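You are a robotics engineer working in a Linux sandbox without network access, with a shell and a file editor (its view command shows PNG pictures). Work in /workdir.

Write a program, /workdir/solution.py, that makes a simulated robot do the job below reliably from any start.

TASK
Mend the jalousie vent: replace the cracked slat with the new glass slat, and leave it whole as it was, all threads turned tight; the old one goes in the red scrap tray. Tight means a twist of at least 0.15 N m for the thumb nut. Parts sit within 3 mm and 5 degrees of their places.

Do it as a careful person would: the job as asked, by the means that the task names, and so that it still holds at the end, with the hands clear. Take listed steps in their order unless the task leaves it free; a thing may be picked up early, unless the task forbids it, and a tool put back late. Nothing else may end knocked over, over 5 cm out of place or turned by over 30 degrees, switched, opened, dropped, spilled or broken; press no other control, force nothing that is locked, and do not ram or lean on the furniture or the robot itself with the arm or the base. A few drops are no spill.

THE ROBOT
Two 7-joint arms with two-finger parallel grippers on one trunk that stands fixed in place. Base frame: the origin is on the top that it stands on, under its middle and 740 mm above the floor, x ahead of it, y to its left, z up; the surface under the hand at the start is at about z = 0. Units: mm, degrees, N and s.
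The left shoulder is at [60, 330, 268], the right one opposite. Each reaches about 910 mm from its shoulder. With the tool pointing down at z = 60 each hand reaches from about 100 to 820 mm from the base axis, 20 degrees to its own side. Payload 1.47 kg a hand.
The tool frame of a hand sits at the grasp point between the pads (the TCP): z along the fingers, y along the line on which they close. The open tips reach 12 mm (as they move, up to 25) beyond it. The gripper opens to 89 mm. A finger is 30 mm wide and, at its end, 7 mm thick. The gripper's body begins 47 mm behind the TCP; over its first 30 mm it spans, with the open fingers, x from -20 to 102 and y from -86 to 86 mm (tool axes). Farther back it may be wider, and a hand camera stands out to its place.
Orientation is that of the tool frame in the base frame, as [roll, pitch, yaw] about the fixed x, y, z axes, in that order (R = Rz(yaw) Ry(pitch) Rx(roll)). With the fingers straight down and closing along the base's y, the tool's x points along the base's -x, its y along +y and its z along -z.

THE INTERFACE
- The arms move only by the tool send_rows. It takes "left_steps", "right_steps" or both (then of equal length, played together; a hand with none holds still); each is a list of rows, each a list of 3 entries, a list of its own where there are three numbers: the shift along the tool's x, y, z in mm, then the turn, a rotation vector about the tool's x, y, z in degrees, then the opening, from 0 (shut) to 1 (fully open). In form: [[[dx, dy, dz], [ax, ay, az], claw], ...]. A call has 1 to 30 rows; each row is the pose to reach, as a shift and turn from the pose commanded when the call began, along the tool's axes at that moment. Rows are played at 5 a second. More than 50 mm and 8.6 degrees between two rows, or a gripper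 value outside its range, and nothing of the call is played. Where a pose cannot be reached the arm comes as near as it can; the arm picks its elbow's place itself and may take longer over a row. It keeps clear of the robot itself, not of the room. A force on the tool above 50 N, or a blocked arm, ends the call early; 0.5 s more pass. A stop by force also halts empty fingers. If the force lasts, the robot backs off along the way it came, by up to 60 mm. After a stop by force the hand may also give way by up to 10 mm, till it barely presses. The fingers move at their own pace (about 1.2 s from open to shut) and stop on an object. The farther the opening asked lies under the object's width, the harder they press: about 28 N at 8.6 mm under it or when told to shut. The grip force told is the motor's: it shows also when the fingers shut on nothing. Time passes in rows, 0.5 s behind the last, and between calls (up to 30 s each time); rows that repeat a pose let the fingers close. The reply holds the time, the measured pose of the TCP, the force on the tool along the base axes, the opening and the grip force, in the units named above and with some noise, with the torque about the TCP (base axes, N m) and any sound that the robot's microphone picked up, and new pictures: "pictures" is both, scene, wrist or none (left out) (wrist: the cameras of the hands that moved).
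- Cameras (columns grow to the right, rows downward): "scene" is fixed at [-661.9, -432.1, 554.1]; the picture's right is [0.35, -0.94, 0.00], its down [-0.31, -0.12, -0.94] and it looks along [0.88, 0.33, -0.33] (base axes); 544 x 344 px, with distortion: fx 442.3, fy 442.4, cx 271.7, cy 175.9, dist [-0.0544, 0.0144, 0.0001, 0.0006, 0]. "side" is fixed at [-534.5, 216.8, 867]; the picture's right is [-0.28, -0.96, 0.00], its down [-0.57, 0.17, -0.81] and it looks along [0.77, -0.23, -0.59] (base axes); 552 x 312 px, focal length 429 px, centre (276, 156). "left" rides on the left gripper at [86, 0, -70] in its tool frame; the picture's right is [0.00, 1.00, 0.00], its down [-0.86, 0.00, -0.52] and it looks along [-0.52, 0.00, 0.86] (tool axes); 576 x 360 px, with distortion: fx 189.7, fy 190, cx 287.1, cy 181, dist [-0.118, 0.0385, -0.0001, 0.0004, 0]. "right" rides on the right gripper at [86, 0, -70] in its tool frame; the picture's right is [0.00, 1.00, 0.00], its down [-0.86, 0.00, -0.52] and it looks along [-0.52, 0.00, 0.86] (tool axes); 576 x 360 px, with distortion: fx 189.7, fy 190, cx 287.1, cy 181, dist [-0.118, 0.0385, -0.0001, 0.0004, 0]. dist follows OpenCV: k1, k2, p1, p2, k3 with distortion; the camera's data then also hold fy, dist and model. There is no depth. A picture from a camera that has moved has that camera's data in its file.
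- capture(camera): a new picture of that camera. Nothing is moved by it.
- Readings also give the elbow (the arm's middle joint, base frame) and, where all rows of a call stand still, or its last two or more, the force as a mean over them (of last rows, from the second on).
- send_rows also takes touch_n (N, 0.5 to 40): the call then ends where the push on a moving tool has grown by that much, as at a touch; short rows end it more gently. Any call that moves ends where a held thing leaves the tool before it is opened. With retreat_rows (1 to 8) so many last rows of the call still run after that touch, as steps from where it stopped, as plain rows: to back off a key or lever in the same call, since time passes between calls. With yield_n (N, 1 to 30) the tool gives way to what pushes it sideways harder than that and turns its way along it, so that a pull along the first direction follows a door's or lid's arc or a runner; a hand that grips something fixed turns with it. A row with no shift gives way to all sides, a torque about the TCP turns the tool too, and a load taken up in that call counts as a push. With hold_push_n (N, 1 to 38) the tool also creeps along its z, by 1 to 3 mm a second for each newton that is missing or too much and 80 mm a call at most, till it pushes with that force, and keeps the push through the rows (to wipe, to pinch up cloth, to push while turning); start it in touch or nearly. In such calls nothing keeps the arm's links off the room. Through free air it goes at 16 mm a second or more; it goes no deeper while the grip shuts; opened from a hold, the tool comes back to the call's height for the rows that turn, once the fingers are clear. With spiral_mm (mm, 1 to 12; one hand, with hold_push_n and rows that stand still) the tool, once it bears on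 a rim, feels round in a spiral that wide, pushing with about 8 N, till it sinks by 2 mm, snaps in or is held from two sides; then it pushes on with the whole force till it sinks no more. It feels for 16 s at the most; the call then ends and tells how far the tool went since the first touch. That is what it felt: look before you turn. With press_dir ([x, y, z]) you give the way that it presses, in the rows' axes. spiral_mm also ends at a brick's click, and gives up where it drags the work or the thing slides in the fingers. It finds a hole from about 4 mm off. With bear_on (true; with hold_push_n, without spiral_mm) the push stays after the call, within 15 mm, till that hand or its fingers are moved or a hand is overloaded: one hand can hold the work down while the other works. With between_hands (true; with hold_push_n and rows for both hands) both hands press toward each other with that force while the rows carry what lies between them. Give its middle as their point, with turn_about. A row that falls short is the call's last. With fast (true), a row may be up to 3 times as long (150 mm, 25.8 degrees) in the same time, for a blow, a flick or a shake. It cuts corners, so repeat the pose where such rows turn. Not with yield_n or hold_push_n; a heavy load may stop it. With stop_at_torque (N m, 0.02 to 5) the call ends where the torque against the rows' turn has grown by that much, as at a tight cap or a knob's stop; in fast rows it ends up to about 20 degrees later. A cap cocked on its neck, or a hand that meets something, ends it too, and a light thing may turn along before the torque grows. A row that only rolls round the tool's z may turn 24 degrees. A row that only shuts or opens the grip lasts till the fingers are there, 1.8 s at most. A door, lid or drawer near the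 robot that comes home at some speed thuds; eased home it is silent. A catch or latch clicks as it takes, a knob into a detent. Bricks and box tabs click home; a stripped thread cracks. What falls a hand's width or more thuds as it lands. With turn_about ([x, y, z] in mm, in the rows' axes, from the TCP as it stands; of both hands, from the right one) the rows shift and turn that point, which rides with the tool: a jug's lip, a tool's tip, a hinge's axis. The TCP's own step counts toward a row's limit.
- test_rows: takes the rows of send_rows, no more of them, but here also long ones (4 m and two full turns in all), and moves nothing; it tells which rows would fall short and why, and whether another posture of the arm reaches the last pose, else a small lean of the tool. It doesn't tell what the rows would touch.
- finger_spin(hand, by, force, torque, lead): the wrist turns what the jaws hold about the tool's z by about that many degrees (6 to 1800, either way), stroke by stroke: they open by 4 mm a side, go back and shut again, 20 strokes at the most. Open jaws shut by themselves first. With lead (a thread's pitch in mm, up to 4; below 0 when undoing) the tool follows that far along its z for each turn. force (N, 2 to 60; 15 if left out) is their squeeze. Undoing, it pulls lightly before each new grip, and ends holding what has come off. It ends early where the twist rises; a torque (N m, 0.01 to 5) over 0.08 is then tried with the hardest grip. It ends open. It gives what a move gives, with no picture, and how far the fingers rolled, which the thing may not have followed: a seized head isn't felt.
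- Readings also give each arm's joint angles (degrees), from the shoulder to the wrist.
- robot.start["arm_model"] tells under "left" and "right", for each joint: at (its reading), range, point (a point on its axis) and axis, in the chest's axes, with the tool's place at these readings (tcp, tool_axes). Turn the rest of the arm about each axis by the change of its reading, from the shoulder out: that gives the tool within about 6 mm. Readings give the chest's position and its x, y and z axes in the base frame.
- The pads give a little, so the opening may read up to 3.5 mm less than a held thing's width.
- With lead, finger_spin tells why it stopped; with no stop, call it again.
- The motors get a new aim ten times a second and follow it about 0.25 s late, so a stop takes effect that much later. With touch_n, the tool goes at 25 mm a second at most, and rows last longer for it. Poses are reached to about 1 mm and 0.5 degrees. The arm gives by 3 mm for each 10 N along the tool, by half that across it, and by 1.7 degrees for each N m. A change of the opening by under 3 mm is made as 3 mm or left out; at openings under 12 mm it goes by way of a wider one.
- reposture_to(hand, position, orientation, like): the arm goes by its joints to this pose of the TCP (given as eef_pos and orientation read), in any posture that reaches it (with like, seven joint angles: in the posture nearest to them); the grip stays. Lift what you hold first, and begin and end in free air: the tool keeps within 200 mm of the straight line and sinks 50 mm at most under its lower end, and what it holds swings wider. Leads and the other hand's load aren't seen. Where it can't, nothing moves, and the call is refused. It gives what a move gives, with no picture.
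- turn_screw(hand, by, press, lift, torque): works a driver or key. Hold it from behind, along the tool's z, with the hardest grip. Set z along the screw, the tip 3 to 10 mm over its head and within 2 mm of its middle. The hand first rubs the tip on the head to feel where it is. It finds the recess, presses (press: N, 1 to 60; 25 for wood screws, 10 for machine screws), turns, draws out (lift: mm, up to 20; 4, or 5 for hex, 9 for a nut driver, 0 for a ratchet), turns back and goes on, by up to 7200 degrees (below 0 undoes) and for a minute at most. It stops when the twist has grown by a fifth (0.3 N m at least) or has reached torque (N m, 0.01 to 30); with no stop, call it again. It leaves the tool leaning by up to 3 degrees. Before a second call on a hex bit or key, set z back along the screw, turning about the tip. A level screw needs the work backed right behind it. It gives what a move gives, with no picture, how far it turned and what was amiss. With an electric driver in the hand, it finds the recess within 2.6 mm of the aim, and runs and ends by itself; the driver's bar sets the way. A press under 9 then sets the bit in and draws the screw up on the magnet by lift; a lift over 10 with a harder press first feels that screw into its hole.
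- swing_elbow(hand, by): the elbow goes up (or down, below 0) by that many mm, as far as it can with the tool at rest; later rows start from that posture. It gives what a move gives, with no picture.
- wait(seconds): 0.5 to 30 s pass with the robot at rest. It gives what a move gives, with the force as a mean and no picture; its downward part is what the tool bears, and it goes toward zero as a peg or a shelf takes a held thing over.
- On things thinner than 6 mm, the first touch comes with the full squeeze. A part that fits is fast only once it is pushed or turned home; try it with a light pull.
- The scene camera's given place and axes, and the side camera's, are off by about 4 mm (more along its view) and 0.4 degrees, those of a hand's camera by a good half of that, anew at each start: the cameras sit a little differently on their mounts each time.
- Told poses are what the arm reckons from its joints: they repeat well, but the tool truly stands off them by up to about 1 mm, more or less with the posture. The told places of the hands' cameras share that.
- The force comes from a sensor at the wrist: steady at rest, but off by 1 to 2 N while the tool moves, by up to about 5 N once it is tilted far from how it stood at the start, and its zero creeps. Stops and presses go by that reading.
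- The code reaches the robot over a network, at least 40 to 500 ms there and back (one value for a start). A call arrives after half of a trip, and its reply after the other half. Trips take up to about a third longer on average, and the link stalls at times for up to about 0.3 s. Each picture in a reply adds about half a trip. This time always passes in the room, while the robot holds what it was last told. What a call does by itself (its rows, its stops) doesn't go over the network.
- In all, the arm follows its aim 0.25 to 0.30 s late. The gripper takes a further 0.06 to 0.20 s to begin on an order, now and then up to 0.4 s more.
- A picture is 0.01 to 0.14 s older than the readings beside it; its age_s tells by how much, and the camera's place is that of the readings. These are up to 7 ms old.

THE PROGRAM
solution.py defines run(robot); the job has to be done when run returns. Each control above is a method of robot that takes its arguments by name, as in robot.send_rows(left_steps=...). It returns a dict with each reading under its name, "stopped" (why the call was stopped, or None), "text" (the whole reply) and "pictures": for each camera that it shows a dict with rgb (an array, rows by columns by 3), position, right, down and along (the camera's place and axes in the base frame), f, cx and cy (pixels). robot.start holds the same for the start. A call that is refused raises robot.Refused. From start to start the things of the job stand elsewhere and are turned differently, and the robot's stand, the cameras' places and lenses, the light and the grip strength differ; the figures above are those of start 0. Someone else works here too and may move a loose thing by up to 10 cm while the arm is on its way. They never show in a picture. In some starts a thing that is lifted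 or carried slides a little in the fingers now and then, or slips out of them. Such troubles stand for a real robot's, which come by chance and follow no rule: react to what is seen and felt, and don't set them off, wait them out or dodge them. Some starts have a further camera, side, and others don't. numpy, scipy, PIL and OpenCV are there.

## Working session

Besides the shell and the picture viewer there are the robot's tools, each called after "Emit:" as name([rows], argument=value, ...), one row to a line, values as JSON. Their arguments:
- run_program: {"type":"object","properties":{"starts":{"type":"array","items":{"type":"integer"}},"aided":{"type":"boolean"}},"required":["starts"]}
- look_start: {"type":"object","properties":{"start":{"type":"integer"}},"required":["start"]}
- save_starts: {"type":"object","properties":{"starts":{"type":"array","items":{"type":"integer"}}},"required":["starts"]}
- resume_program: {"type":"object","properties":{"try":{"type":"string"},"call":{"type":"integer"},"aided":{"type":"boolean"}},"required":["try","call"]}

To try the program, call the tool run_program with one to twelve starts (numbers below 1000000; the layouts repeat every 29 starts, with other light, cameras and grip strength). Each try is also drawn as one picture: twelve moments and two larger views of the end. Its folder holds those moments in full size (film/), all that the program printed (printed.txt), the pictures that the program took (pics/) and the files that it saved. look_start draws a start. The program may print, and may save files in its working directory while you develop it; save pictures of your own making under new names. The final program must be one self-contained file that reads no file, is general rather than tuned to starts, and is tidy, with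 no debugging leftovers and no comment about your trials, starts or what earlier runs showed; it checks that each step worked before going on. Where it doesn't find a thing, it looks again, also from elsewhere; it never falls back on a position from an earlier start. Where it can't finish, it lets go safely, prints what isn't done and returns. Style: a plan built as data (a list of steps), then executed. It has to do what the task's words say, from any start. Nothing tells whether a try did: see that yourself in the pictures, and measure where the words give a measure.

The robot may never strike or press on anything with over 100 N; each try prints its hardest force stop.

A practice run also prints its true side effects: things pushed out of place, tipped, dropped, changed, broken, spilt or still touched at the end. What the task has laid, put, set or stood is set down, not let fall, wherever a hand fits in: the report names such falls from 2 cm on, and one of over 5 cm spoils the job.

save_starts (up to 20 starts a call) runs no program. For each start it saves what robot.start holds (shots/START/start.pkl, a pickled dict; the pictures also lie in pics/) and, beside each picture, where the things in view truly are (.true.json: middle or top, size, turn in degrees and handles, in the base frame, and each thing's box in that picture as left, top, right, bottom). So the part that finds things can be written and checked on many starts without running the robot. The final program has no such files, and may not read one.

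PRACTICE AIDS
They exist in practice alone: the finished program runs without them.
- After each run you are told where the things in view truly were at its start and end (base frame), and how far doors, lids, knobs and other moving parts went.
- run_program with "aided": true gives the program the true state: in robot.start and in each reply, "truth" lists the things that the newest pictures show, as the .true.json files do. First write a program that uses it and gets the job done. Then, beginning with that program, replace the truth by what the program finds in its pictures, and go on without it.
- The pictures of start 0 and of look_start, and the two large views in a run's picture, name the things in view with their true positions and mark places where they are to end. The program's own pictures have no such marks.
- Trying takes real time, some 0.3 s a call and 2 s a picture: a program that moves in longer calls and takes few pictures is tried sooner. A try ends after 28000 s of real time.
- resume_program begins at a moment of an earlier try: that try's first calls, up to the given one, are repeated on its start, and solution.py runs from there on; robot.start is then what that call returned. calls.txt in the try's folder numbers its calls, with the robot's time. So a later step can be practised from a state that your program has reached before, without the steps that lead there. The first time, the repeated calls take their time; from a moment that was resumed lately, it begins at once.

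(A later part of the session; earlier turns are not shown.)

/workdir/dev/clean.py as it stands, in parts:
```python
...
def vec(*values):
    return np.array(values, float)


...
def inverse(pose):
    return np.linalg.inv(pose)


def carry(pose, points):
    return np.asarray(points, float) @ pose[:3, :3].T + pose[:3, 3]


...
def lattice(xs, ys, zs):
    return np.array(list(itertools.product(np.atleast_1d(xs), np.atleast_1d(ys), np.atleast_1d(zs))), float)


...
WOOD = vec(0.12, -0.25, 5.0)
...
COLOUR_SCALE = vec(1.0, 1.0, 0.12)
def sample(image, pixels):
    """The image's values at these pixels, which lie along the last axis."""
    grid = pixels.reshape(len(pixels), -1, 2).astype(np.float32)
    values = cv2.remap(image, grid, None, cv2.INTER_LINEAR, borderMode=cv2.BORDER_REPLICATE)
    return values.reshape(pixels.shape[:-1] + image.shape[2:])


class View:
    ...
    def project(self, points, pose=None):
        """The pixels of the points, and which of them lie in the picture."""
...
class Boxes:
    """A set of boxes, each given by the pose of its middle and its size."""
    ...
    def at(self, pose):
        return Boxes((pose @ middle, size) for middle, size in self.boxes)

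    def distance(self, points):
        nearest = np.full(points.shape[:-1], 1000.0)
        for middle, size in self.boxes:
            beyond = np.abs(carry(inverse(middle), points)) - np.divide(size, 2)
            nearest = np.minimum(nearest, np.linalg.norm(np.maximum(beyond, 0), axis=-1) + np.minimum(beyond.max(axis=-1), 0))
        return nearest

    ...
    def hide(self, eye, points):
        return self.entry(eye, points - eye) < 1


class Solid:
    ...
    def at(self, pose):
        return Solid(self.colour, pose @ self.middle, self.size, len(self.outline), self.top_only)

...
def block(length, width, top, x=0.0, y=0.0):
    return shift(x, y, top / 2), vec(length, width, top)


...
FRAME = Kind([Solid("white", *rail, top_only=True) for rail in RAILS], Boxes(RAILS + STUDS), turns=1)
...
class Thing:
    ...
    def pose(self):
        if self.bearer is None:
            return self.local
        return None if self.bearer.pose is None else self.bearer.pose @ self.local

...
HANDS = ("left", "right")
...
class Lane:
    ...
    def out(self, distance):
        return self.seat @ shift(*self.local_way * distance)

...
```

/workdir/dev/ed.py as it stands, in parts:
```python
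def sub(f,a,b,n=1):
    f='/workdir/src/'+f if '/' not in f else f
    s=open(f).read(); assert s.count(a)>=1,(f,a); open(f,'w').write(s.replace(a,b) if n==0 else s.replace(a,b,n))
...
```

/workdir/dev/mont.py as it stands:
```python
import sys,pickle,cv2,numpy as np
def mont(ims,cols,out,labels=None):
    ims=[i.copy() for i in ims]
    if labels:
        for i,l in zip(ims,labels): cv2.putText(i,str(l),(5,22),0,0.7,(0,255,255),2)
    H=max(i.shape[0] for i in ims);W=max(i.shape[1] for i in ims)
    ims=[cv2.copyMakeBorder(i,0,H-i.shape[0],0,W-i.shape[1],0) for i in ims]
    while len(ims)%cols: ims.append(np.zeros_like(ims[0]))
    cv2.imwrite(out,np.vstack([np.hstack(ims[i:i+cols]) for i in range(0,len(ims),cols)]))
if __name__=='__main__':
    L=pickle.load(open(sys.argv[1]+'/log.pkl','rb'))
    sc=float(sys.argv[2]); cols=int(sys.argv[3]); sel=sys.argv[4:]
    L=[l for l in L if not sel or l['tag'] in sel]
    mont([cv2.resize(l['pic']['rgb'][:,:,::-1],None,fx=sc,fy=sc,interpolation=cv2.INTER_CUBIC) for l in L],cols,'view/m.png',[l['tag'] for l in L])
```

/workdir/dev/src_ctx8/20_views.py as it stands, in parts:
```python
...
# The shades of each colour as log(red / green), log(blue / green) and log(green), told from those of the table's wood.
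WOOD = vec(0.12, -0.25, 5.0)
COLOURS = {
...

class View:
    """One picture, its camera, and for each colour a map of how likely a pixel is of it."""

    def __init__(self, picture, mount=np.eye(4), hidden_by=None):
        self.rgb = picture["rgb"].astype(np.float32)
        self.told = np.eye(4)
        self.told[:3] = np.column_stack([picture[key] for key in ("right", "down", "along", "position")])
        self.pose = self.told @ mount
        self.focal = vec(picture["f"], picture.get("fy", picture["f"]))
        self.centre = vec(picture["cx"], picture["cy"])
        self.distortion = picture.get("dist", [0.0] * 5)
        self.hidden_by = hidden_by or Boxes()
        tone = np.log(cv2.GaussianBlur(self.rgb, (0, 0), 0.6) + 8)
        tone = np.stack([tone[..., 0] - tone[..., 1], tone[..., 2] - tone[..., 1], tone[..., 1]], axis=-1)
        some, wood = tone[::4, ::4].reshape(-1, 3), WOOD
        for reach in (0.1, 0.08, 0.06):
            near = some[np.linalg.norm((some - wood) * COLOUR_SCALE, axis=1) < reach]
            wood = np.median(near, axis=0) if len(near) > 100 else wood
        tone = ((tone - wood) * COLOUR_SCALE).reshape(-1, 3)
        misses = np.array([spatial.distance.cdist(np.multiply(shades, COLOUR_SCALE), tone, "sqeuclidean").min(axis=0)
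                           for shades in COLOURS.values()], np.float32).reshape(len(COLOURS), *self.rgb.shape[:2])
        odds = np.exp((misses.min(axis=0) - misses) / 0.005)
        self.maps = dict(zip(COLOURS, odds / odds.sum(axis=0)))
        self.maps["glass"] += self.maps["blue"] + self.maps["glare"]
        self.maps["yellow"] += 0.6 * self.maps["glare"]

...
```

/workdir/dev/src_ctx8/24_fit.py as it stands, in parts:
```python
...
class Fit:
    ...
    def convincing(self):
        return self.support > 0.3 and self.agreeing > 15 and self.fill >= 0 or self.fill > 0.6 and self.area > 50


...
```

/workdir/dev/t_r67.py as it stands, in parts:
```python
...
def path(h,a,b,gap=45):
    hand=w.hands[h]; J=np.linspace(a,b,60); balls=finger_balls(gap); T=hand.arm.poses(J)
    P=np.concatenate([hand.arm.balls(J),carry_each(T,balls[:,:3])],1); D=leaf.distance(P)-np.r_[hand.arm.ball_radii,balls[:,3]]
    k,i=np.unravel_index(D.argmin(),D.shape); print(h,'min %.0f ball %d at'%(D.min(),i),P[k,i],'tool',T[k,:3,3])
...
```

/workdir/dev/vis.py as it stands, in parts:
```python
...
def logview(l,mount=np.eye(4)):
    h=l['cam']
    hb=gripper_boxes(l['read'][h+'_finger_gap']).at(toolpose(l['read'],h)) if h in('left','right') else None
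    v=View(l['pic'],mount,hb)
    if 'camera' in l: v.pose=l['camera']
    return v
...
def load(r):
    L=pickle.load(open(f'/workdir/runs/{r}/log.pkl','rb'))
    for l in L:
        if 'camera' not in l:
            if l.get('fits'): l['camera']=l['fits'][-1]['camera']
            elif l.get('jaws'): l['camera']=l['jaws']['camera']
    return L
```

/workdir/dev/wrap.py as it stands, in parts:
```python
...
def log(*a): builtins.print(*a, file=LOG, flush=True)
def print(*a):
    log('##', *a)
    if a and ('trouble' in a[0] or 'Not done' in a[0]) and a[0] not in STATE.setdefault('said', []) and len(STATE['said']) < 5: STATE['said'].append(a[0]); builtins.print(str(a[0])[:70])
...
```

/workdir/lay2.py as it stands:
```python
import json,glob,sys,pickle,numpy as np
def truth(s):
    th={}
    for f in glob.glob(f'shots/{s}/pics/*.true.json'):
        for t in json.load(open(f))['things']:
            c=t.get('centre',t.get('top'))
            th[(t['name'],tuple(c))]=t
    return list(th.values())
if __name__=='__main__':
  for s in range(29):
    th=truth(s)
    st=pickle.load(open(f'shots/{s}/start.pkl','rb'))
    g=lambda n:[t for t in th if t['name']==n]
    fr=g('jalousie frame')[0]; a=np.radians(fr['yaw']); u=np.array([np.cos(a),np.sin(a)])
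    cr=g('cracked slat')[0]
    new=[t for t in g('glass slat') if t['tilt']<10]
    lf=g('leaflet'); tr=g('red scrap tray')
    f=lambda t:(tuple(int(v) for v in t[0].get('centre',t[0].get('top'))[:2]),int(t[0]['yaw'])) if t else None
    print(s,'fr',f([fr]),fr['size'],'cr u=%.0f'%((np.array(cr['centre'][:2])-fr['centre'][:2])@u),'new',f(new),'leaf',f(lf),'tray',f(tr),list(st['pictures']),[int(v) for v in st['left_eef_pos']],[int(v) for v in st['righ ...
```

```bash
cd /workdir && cat > /tmp/a.py <<'E'
import sys; sys.path.insert(0,'/workdir/dev')
from vis import *
def tones(v):
    tone=np.log(cv2.GaussianBlur(v.rgb,(0,0),0.6)+8); tone=np.stack([tone[...,0]-tone[...,1],tone[...,2]-tone[...,1],tone[...,1]],-1)
    some,wood=tone[::4,::4].reshape(-1,3),WOOD
    for reach in (.1,.08,.06):
        near=some[np.linalg.norm((some-wood)*COLOUR_SCALE,axis=1)<reach]; wood=np.median(near,axis=0) if len(near)>100 else wood
    return (tone-wood).astype(np.float32),wood
for r,tags in (('022_start142',['42','64','297','706']),('021_start41',None),('022_start137',None)):
    L=[l for l in load(r) if l['cam'] in HANDS and l.get('things') and (l['tag'] in tags if tags else l.get('fits') and l['fits'][0]['name']=='vent')][:4]
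    for l in L:
        v=logview(l); T,wood=tones(v); F=l['things'][0][1]
        pts=carry(F,np.r_[lattice(np.linspace(-150,150,40),(-84.5,84.5),46),lattice((-150,150),np.linspace(-70,70,20),45.3)]); px,seen=v.project(pts); seen&=~v.hidden_by.hide(v.pose[:3,3],pts)
        t=sample(T,px[seen])[:,0] if False else sample(T,px[seen]); m={k:float(np.mean(sample(x.astype(np.float32),px[seen]))) for k,x in v.maps.items()}
        print(r[-3:],l['tag'],'wood',wood,'rail',np.median(t,axis=0),{k:round(x,2) for k,x in m.items() if x>.08})
E
python3 /tmp/a.py
```

```text
142 42 wood [ 0.14 -0.17  5.05] rail [-0.08  0.04 -0.31] {'yellow': 0.09, 'glass': 0.42, 'white': 0.09, 'other': 0.34}
142 64 wood [ 0.14 -0.17  5.06] rail [-0.07  0.05 -0.46] {'glass': 0.4, 'white': 0.1, 'other': 0.46}
142 297 wood [ 0.11 -0.15  4.52] rail [-0.04  0.05  0.2 ] {'glass': 0.16, 'white': 0.1, 'other': 0.74}
142 706 wood [ 0.14 -0.16  5.07] rail [-0.08  0.07 -0.24] {'glass': 0.35, 'white': 0.16, 'other': 0.49}
t41 22 wood [ 0.11 -0.23  4.9 ] rail [-0.13  0.2   0.14] {'brown': 0.1, 'glass': 0.09, 'white': 0.8}
t41 31 wood [ 0.09 -0.21  5.03] rail [-0.17  0.26  0.19] {'glass': 0.09, 'white': 0.86}
t41 38 wood [ 0.09 -0.22  4.96] rail [-0.17  0.27  0.33] {'white': 0.87}
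t41 41 wood [ 0.09 -0.22  4.84] rail [-0.18  0.28  0.4 ] {'glass': 0.08, 'white': 0.84}
137 21 wood [ 0.13 -0.25  4.94] rail [-0.13  0.24  0.23] {'white': 0.89}
137 29 wood [ 0.15 -0.25  4.92] rail [-0.14  0.23  0.2 ] {'white': 0.84}
137 37 wood [ 0.15 -0.24  4.94] rail [-0.14  0.23  0.09] {'glass': 0.19, 'white': 0.71}
137 40 wood [ 0.15 -0.24  4.89] rail [-0.13  0.22  0.04] {'glass': 0.24, 'white': 0.64}
```

```bash
cd /workdir && cat > dev/t_wood.py <<'E'
# true wood tone (pixels on bare table next to the vent) against the estimators
import sys; sys.path.insert(0,'/workdir/dev')
from vis import *
def tone_of(v):
    tone=np.log(cv2.GaussianBlur(v.rgb,(0,0),0.6)+8); return np.stack([tone[...,0]-tone[...,1],tone[...,2]-tone[...,1],tone[...,1]],-1).astype(np.float32)
def one(r):
    L=load(r); F=next((l['things'][0][1] for l in L if l.get('things') and l['things'][0][1] is not None),None); out=[]
    if F is None: return out
    for l in L[::3]:
        v=logview(l); T=tone_of(v)
        pts=carry(F,lattice(np.linspace(-260,260,40),np.linspace(-200,200,30),0)); pts=pts[(FRAME.body.at(F).distance(pts)>40)&(np.abs(carry(inverse(F),pts)[:,:2])>(160,90)).any(1)&(pts[:,0]>80)]
        px,seen=v.project(pts); seen&=~(v.hidden_by+Boxes([block(330,190,90)]).at(F)).hide(v.pose[:3,3],pts)
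        if seen.sum()>150: out.append((r,l['tag'],l['cam'],np.median(sample(T,px[seen]),axis=0),T[::4,::4].reshape(-1,3).astype(np.float16)))
    return out[:14]
if __name__=='__main__':
    from multiprocessing import Pool
    R=sorted(x for x in os.listdir('/workdir/runs') if x.startswith(tuple(sys.argv[1:])) and os.path.exists('/workdir/runs/%s/log.pkl'%x))
    pickle.dump(sum(Pool(2).map(one,R),[]),open('/tmp/wood.pkl','wb'))
E
python3 dev/t_wood.py 015 017 018 019 02; cat > /tmp/b.py <<'E'
import sys; sys.path.insert(0,'/workdir/dev')
from vis import *
D=pickle.load(open('/tmp/wood.pkl','rb')); W=np.array([d[3] for d in D]); hand=np.array([d[2] in HANDS for d in D])
print(len(D),'true wood pct',np.percentile(W[hand],[0,2,50,98,100],axis=0).T)
def old(some):
    wood=WOOD
    for reach in (.1,.08,.06):
        near=some[np.linalg.norm((some-wood)*COLOUR_SCALE,axis=1)<reach]; wood=np.median(near,axis=0) if len(near)>100 else wood
    return wood
E=np.array([old(d[4].astype(float))-d[3] for d in D]); e=np.linalg.norm(E[:,:2],axis=1)
print('err pct',np.percentile(e[hand],[50,90,98,100]),'room',np.percentile(e[~hand],[50,90,98,100]))
import collections
print(collections.Counter((d[0],d[2]) for d,x in zip(D,e) if x>.08 and d[2] in HANDS).most_common(12))
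print([d[3] for d in D if d[0].endswith('142')][:6])
E
python3 /tmp/b.py
```

```text
660 true wood pct [[-0.04  0.07  0.14  0.26  0.29]
 [-0.4  -0.33 -0.26 -0.14 -0.03]
 [ 4.56  4.72  4.98  5.25  5.36]]
err pct [0.01 0.04 0.1  0.24] room [0.05 0.24 0.29 0.3 ]
[(('022_start142', 'right'), 6), (('021_start44', 'left'), 5), (('021_start119', 'left'), 4), (('017_start77', 'right'), 1), (('018_start67', 'right'), 1), (('018_start67', 'left'), 1), (('019_start89', 'left'), 1), (('021_start44', 'right'), 1), (('021_start46', 'left'), 1), (('022_start142', 'left'), 1)]
[array([ 0.13, -0.18,  4.91], dtype=float32), array([ 0.2 , -0.33,  4.98], dtype=float32), array([ 0.18, -0.28,  5.01], dtype=float32), array([ 0.22, -0.36,  4.87], dtype=float32), array([ 0.13, -0.17,  4.82], dtype=float32), array([ 0.2 , -0.33,  5.  ], dtype=float32)]
```

```bash
cd /workdir && cat >> /tmp/b.py <<'E'
def mode(some,sig,rad,prior=vec(.15,-.27,5.0)):
    S=some*COLOUR_SCALE; c=S[::17]; c=c[np.linalg.norm(c-prior*COLOUR_SCALE,axis=1)<2.2*sig]
    if not len(c): return prior
    near=spatial.distance.cdist(c,S[::3])<rad
    k=np.argmax(near.sum(1)*np.exp(-.5*np.sum((c-prior*COLOUR_SCALE)**2,1)/sig**2))
    wood=c[k]/COLOUR_SCALE
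    for reach in (.08,.06):
        n=some[np.linalg.norm((some-wood)*COLOUR_SCALE,axis=1)<reach]; wood=np.median(n,axis=0) if len(n)>100 else wood
    return wood
def shiftw(some,prior,reaches):
    wood=prior
    for reach in reaches:
        near=some[np.linalg.norm((some-wood)*COLOUR_SCALE,axis=1)<reach]; wood=np.median(near,axis=0) if len(near)>100 else wood
    return wood
for name,f in [('m.1/.05',lambda s:mode(s,.1,.05)),('m.08/.06',lambda s:mode(s,.08,.06)),('m.1/.07',lambda s:mode(s,.1,.07)),
   ('s',lambda s:shiftw(s,vec(.16,-.28,5),(.1,.08,.06))),('s2',lambda s:shiftw(s,vec(.17,-.3,5),(.13,.1,.08,.06))),('s3',lambda s:shiftw(s,vec(.15,-.3,5),(.14,.11,.08,.06))),('s4',lambda s:shiftw(s,vec(.18,-.33,5),(.15,.11,.08,.06)))]:
    e=np.linalg.norm(np.array([f(d[4].astype(float))-d[3] for d in D])[:,:2],axis=1)
    print(name,np.percentile(e[hand],[50,90,98,100]),(e[hand]>.08).sum(),'room',np.percentile(e[~hand],[50,80,90,100]),collections.Counter((d[0][-3:],d[2][0]) for d,x in zip(D,e) if x>.08 and d[2] in HANDS).most_common(3))
E
python3 /tmp/b.py | tail -7
```

```text
m.1/.05 [0.01 0.03 0.09 0.21] 11 room [0.05 0.21 0.24 0.3 ] [(('119', 'l'), 4), (('t59', 'l'), 1), (('t77', 'r'), 1)]
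m.08/.06 [0.01 0.04 0.09 0.21] 12 room [0.05 0.21 0.24 0.3 ] [(('119', 'l'), 4), (('142', 'r'), 3), (('t59', 'l'), 1)]
m.1/.07 [0.01 0.04 0.09 0.22] 13 room [0.05 0.21 0.24 0.3 ] [(('119', 'l'), 4), (('131', 'r'), 2), (('t67', 'r'), 1)]
s [0.01 0.03 0.14 0.22] 16 room [0.05 0.2  0.24 0.3 ] [(('119', 'l'), 4), (('t92', 'l'), 3), (('132', 'r'), 3)]
s2 [0.01 0.04 0.09 0.21] 13 room [0.05 0.2  0.24 0.3 ] [(('119', 'l'), 4), (('t92', 'l'), 2), (('t59', 'l'), 1)]
s3 [0.01 0.05 0.09 0.21] 21 room [0.05 0.19 0.24 0.3 ] [(('119', 'l'), 4), (('142', 'r'), 4), (('117', 'r'), 3)]
s4 [0.01 0.05 0.09 0.23] 13 room [0.05 0.2  0.24 0.3 ] [(('132', 'r'), 4), (('t92', 'l'), 2), (('t59', 'l'), 1)]
```

```bash
cd /workdir && cat dev/t_fits.py | cut -c1-240
```

```text
# replays logged fits with the current code
import sys; sys.path.insert(0,'/workdir/dev')
from vis import *
NAMES={**{'slat %d'%k:'glass slat' for k in range(1,5)},'vent':'jalousie frame','scrap tray':'scrap tray','first nut':'thumb nut','second nut':'thumb nut','new slat':'glass slat','slat holder':'slat holder'}
class H: pass
def rebuild(things,tool=None):
    sc=Scene(); h=H(); h.pose=tool; sc.slats[2].name='cracked slat'; by={t.name:t for t in sc.things}
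    for t,(n,local,b) in zip(sc.things,things):
        t.local,t.bearer=local,(h if b in HANDS else by.get(b))
    return sc,h
def err(T,thing,pose):
    c=[t for t in T if t['name']==NAMES.get(thing.name,thing.name)]
    if not c: return np.full(4,np.nan)
    mid=carry(pose,(0,0,{NUT:8,BAR:6,SLAT:37.5}.get(thing.kind,0))); t=min(c,key=lambda t:np.linalg.norm(np.subtract(t['centre'],mid)))
    e=np.r_[mid-t['centre'],wrap(yaw_of(pose)-t['yaw'],90)*(thing.kind is not NUT)]
    if not isinstance(thing.kind,Part): e[2]=0
    return e
def one(r):
    out=[]; things=None
    for l in load(r):
        if l['cam'] not in HANDS or not l.get('truth'): continue
        tool=toolpose(l['read'],l['cam']); v=None
        for f in l.get('fits',[])[:1]:
            things=f['things']; seat=np.array_equal(f['spread'],IN_SEAT)
            if not(seat or np.array_equal(f['spread'],CLOSE_BY)): continue
            sc,h=rebuild(things,tool); t=sc[f['name']]; v=logview(l); e0=err(l['truth'],t,t.pose if seat else f['start']); t0=time.time()
            if seat:
                if np.abs(e0).max()>6: continue
                g=sc.confirm(t,v); pose=g.pose
            else:
                got=[]; real=Fit.convincing
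                Fit.convincing=property(lambda s:got.append(s) or real.fget(s))
                t.local=f['start']; sc.follow(t,[v],far=len(l['fits'])>1 or np.abs(e0).max()>3); Fit.convincing=real; g=got[-1]; pose=g.pose
            out.append((r,l['tag'],t.name.replace('first ','').replace('second ','')+(' seat' if seat else ''),e0,err(l['truth'],t,f['pose']),err(l['truth'],t,pose),g.support,g.fill,g.area,g.convincing,time.time()-t0))
        j=l.get('jaws')
        if j and things:
            sc,h=rebuild(things,tool); t=sc[j['name']]; h.pose=j['tool']
            for o in sc.things:
                if o.bearer is h and o is not t: o.rest(None)
            t.rest(j['before'],h); v=v or logview(l); got=[]; real=Fit.convincing; t0=time.time()
            Fit.convincing=property(lambda s:got.append(s) or real.fget(s)); sc.follow_in_jaws(t,v); Fit.convincing=real; g=got[-1]
            out.append((r,l['tag'],t.name.split()[-1]+' jaws',err(l['truth'],t,j['before']),err(l['truth'],t,j['after']),err(l['truth'],t,t.pose),g.support,g.fill,g.area,g.convincing,time.time()-t0))
    return out
if __name__=='__main__':
    from multiprocessing import Pool
    runs=[os.path.basename(os.path.dirname(p)) for pat in sys.argv[1:] for p in sorted(glob.glob(f'runs/{pat}*/log.pkl'))]
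    R=sum(Pool(2).map(one,runs,1),[]); pickle.dump(R,open('/tmp/fits.pkl','wb'))
    for n in sorted({r[2] for r in R}):
        S=[r for r in R if r[2]==n]; q=lambda k:np.nanpercentile([np.linalg.norm(r[k][:3]) for r in S],(50,90,100)).round(1); m=lambda k:np.percentile([r[k] for r in S],(0,10,50)).round(2)
        print('%-18s n%3d conv%3d start%s old%s new%s sup%s fill%s area%d t%.1f'%(n,len(S),sum(r[9] for r in S),q(3),q(4),q(5),m(6),m(7),min(r[8] for r in S),np.mean([r[10] for r in S])))
```

```bash
cd /workdir && sed -i "s/sc.follow_in_jaws(t,v)/sc.follow_in_jaws(t,[v])/; s/        if j and things:/        if j and things and j.get('n',1)==1:\n            things=l.get('things',things)/" dev/t_fits.py && ./build.sh && time python3 dev/t_fits.py 021_start44 021_start119 022_start142 021_start46 021_start53 | cut -c1-200 > /tmp/f_old.txt; python3 - <<'E'
import sys; sys.path.insert(0,'dev')
from ed import *
sub('20_views.py','''        some, wood = tone[::4, ::4].reshape(-1, 3), WOOD
        for reach in (0.1, 0.08, 0.06):
            near = some[np.linalg.norm((some - wood) * COLOUR_SCALE, axis=1) < reach]
            wood = np.median(near, axis=0) if len(near) > 100 else wood
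        tone = ((tone - wood) * COLOUR_SCALE).reshape(-1, 3)
''','''        tone = (tone - WOOD) * COLOUR_SCALE
        tone = tone.reshape(-1, 3) - colour_cast(tone[::4, ::4].reshape(-1, 3))
''')
sub('20_views.py','''class View:''','''def colour_cast(tones):
    """The table's tone in this light: the commonest of those that wood may have."""
    guesses = np.r_[np.zeros((1, 3)), tones[::17][np.linalg.norm(tones[::17], axis=1) < 0.22]]
    common = np.sum(spatial.distance.cdist(guesses, tones[::3]) < 0.05, axis=1)
    cast = guesses[np.argmax((common + 20) * np.exp(-50 * np.square(guesses).sum(axis=1)))]
    for reach in (0.08, 0.06):
        near = tones[np.linalg.norm(tones - cast, axis=1) < reach]
        cast = np.median(near, axis=0) if len(near) > 100 else cast
    return cast


class View:''')
sub('20_views.py',"WOOD = vec(0.12, -0.25, 5.0)","WOOD = vec(0.15, -0.27, 5.0)")
sub('24_fit.py',"        return self.support > 0.3 and self.agreeing > 15 and self.fill >= 0 or self.fill > 0.6 and self.area > 50",
"""        by_edges = self.support > 0.3 and self.agreeing > 15 or self.support > 0.18 and self.agreeing > 70
        return by_edges and self.fill >= 0 or self.fill > 0.6 and self.area > 50""")
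E
./build.sh; python3 dev/t_fits.py 021_start44 021_start119 022_start142 021_start46 021_start53 | cut -c1-200 > /tmp/f_new.txt; paste -d'\n' /tmp/f_old.txt /tmp/f_new.txt | sed -E 's/start\[[^]]*\] old\[[^]]*\] //; s/ +/ /g'
```

```text
1967 solution.py
smoke ok
1976 solution.py
smoke ok
1 jaws n 2 conv 2 new[1.4 1.5 1.5] sup[0.63 0.64 0.65] fill[0.87 0.88 0.93] area758 t0.4
1 jaws n 2 conv 2 new[1.4 1.5 1.5] sup[0.63 0.63 0.64] fill[0.87 0.88 0.93] area759 t0.4
2 jaws n 2 conv 2 new[3.6 5.2 5.7] sup[0.62 0.63 0.66] fill[0.84 0.84 0.85] area849 t0.4
2 jaws n 2 conv 2 new[3.6 5.3 5.7] sup[0.61 0.62 0.65] fill[0.84 0.84 0.85] area848 t0.4
4 jaws n 2 conv 2 new[1.6 2.1 2.2] sup[0.72 0.74 0.8 ] fill[0.7 0.72 0.81] area482 t0.4
4 jaws n 2 conv 2 new[1.5 2.1 2.2] sup[0.58 0.59 0.65] fill[0.82 0.83 0.86] area579 t0.4
bar jaws n 23 conv 23 new[1. 1.5 1.7] sup[0.66 0.85 0.92] fill[0.7 0.78 0.85] area3007 t0.4
bar jaws n 23 conv 23 new[1. 1.5 1.7] sup[0.65 0.85 0.92] fill[0.7 0.78 0.85] area3004 t0.3
keeper bar n 15 conv 15 new[0.7 1.1 1.7] sup[0.71 0.74 0.83] fill[0.93 0.96 0.99] area7108 t0.3
keeper bar n 15 conv 15 new[0.7 1.1 1.7] sup[0.71 0.71 0.83] fill[0.93 0.96 0.99] area7067 t0.3
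keeper bar seat n 4 conv 4 new[0.9 1.5 1.6] sup[0.89 0.9 0.92] fill[0.97 0.97 0.97] area6937 t0.2
keeper bar seat n 4 conv 4 new[0.9 1.5 1.6] sup[0.89 0.9 0.92] fill[0.97 0.97 0.97] area6936 t0.2
new slat seat n 5 conv 5 new[1.7 2.5 2.9] sup[0.37 0.38 0.48] fill[0.97 0.97 0.99] area1775 t0.2
new slat seat n 5 conv 5 new[1.7 2.8 3.3] sup[0.37 0.39 0.48] fill[0.97 0.97 0.99] area1775 t0.2
nut n 24 conv 24 new[0.9 1.3 1.5] sup[0.83 0.9 0.94] fill[0.96 0.98 1. ] area562 t0.4
nut n 24 conv 24 new[0.9 1.3 1.5] sup[0.83 0.9 0.94] fill[0.96 0.98 1. ] area556 t0.4
nut jaws n 43 conv 43 new[1. 2. 2.5] sup[0.57 0.67 0.81] fill[0.15 0.94 0.99] area71 t0.7
nut jaws n 43 conv 43 new[1. 2. 2.5] sup[0.57 0.67 0.81] fill[0.14 0.94 0.98] area69 t0.6
nut seat n 8 conv 6 new[1.2 1.5 1.7] sup[0.3 0.45 0.71] fill[-0.73 -0.49 0.9 ] area-311 t0.3
nut seat n 8 conv 5 new[1.1 1.5 1.7] sup[0.25 0.44 0.69] fill[-0.82 -0.52 0.8 ] area-466 t0.3
scrap tray n 10 conv 10 new[2.4 3.7 4. ] sup[0.58 0.59 0.7 ] fill[0.69 0.71 0.92] area19189 t0.4
scrap tray n 10 conv 10 new[2.4 3.6 4. ] sup[0.57 0.58 0.69] fill[0.69 0.71 0.92] area19188 t0.4
slat jaws n 35 conv 35 new[ 1.3 8.7 18.4] sup[0.14 0.37 0.63] fill[0.15 0.62 0.88] area161 t0.4
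slat jaws n 35 conv 35 new[ 1.3 8.7 18.4] sup[0.14 0.37 0.62] fill[0.15 0.62 0.88] area160 t0.3
vent n118 conv112 new[0.7 1.5 5.5] sup[0.19 0.34 0.66] fill[0. 0. 0.] area0 t0.3
vent n118 conv118 new[0.7 1.5 5.5] sup[0.35 0.6 0.68] fill[0. 0. 0.] area0 t0.3
real	1m13.428s
user	1m58.049s
sys	0m1.986s
```

```bash
cd /workdir && ls && wc -l src/* && cat build.sh
```

```text
__pycache__
build.sh
dev
lay.py
lay2.py
pics
runs
shots
solution.py
src
start0
view
    11 src/00_head.py
    93 src/10_geometry.py
    77 src/20_views.py
   108 src/22_shapes.py
   187 src/24_fit.py
   130 src/26_things.py
   140 src/28_scene.py
    98 src/30_arm.py
   156 src/32_hand.py
   220 src/40_planner.py
   307 src/50_places.py
   449 src/60_worker.py
  1976 total
#!/bin/bash
# build.sh [dev]
cd /workdir; cat src/*.py > dev/clean.py
if [ "$1" = dev ]; then cat dev/clean.py dev/wrap.py > solution.py; else cp dev/clean.py solution.py; fi
python3 -m py_compile solution.py; wc -l solution.py
mkdir -p /tmp/smoke && cd /tmp/smoke && python3 - <<'P'
import runpy,pickle
g=runpy.run_path('/workdir/solution.py')
class R:
    class Refused(Exception): pass
    start=pickle.load(open('/workdir/shots/0/start.pkl','rb'))
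g['Worker'](R()); print('smoke ok')
P
```

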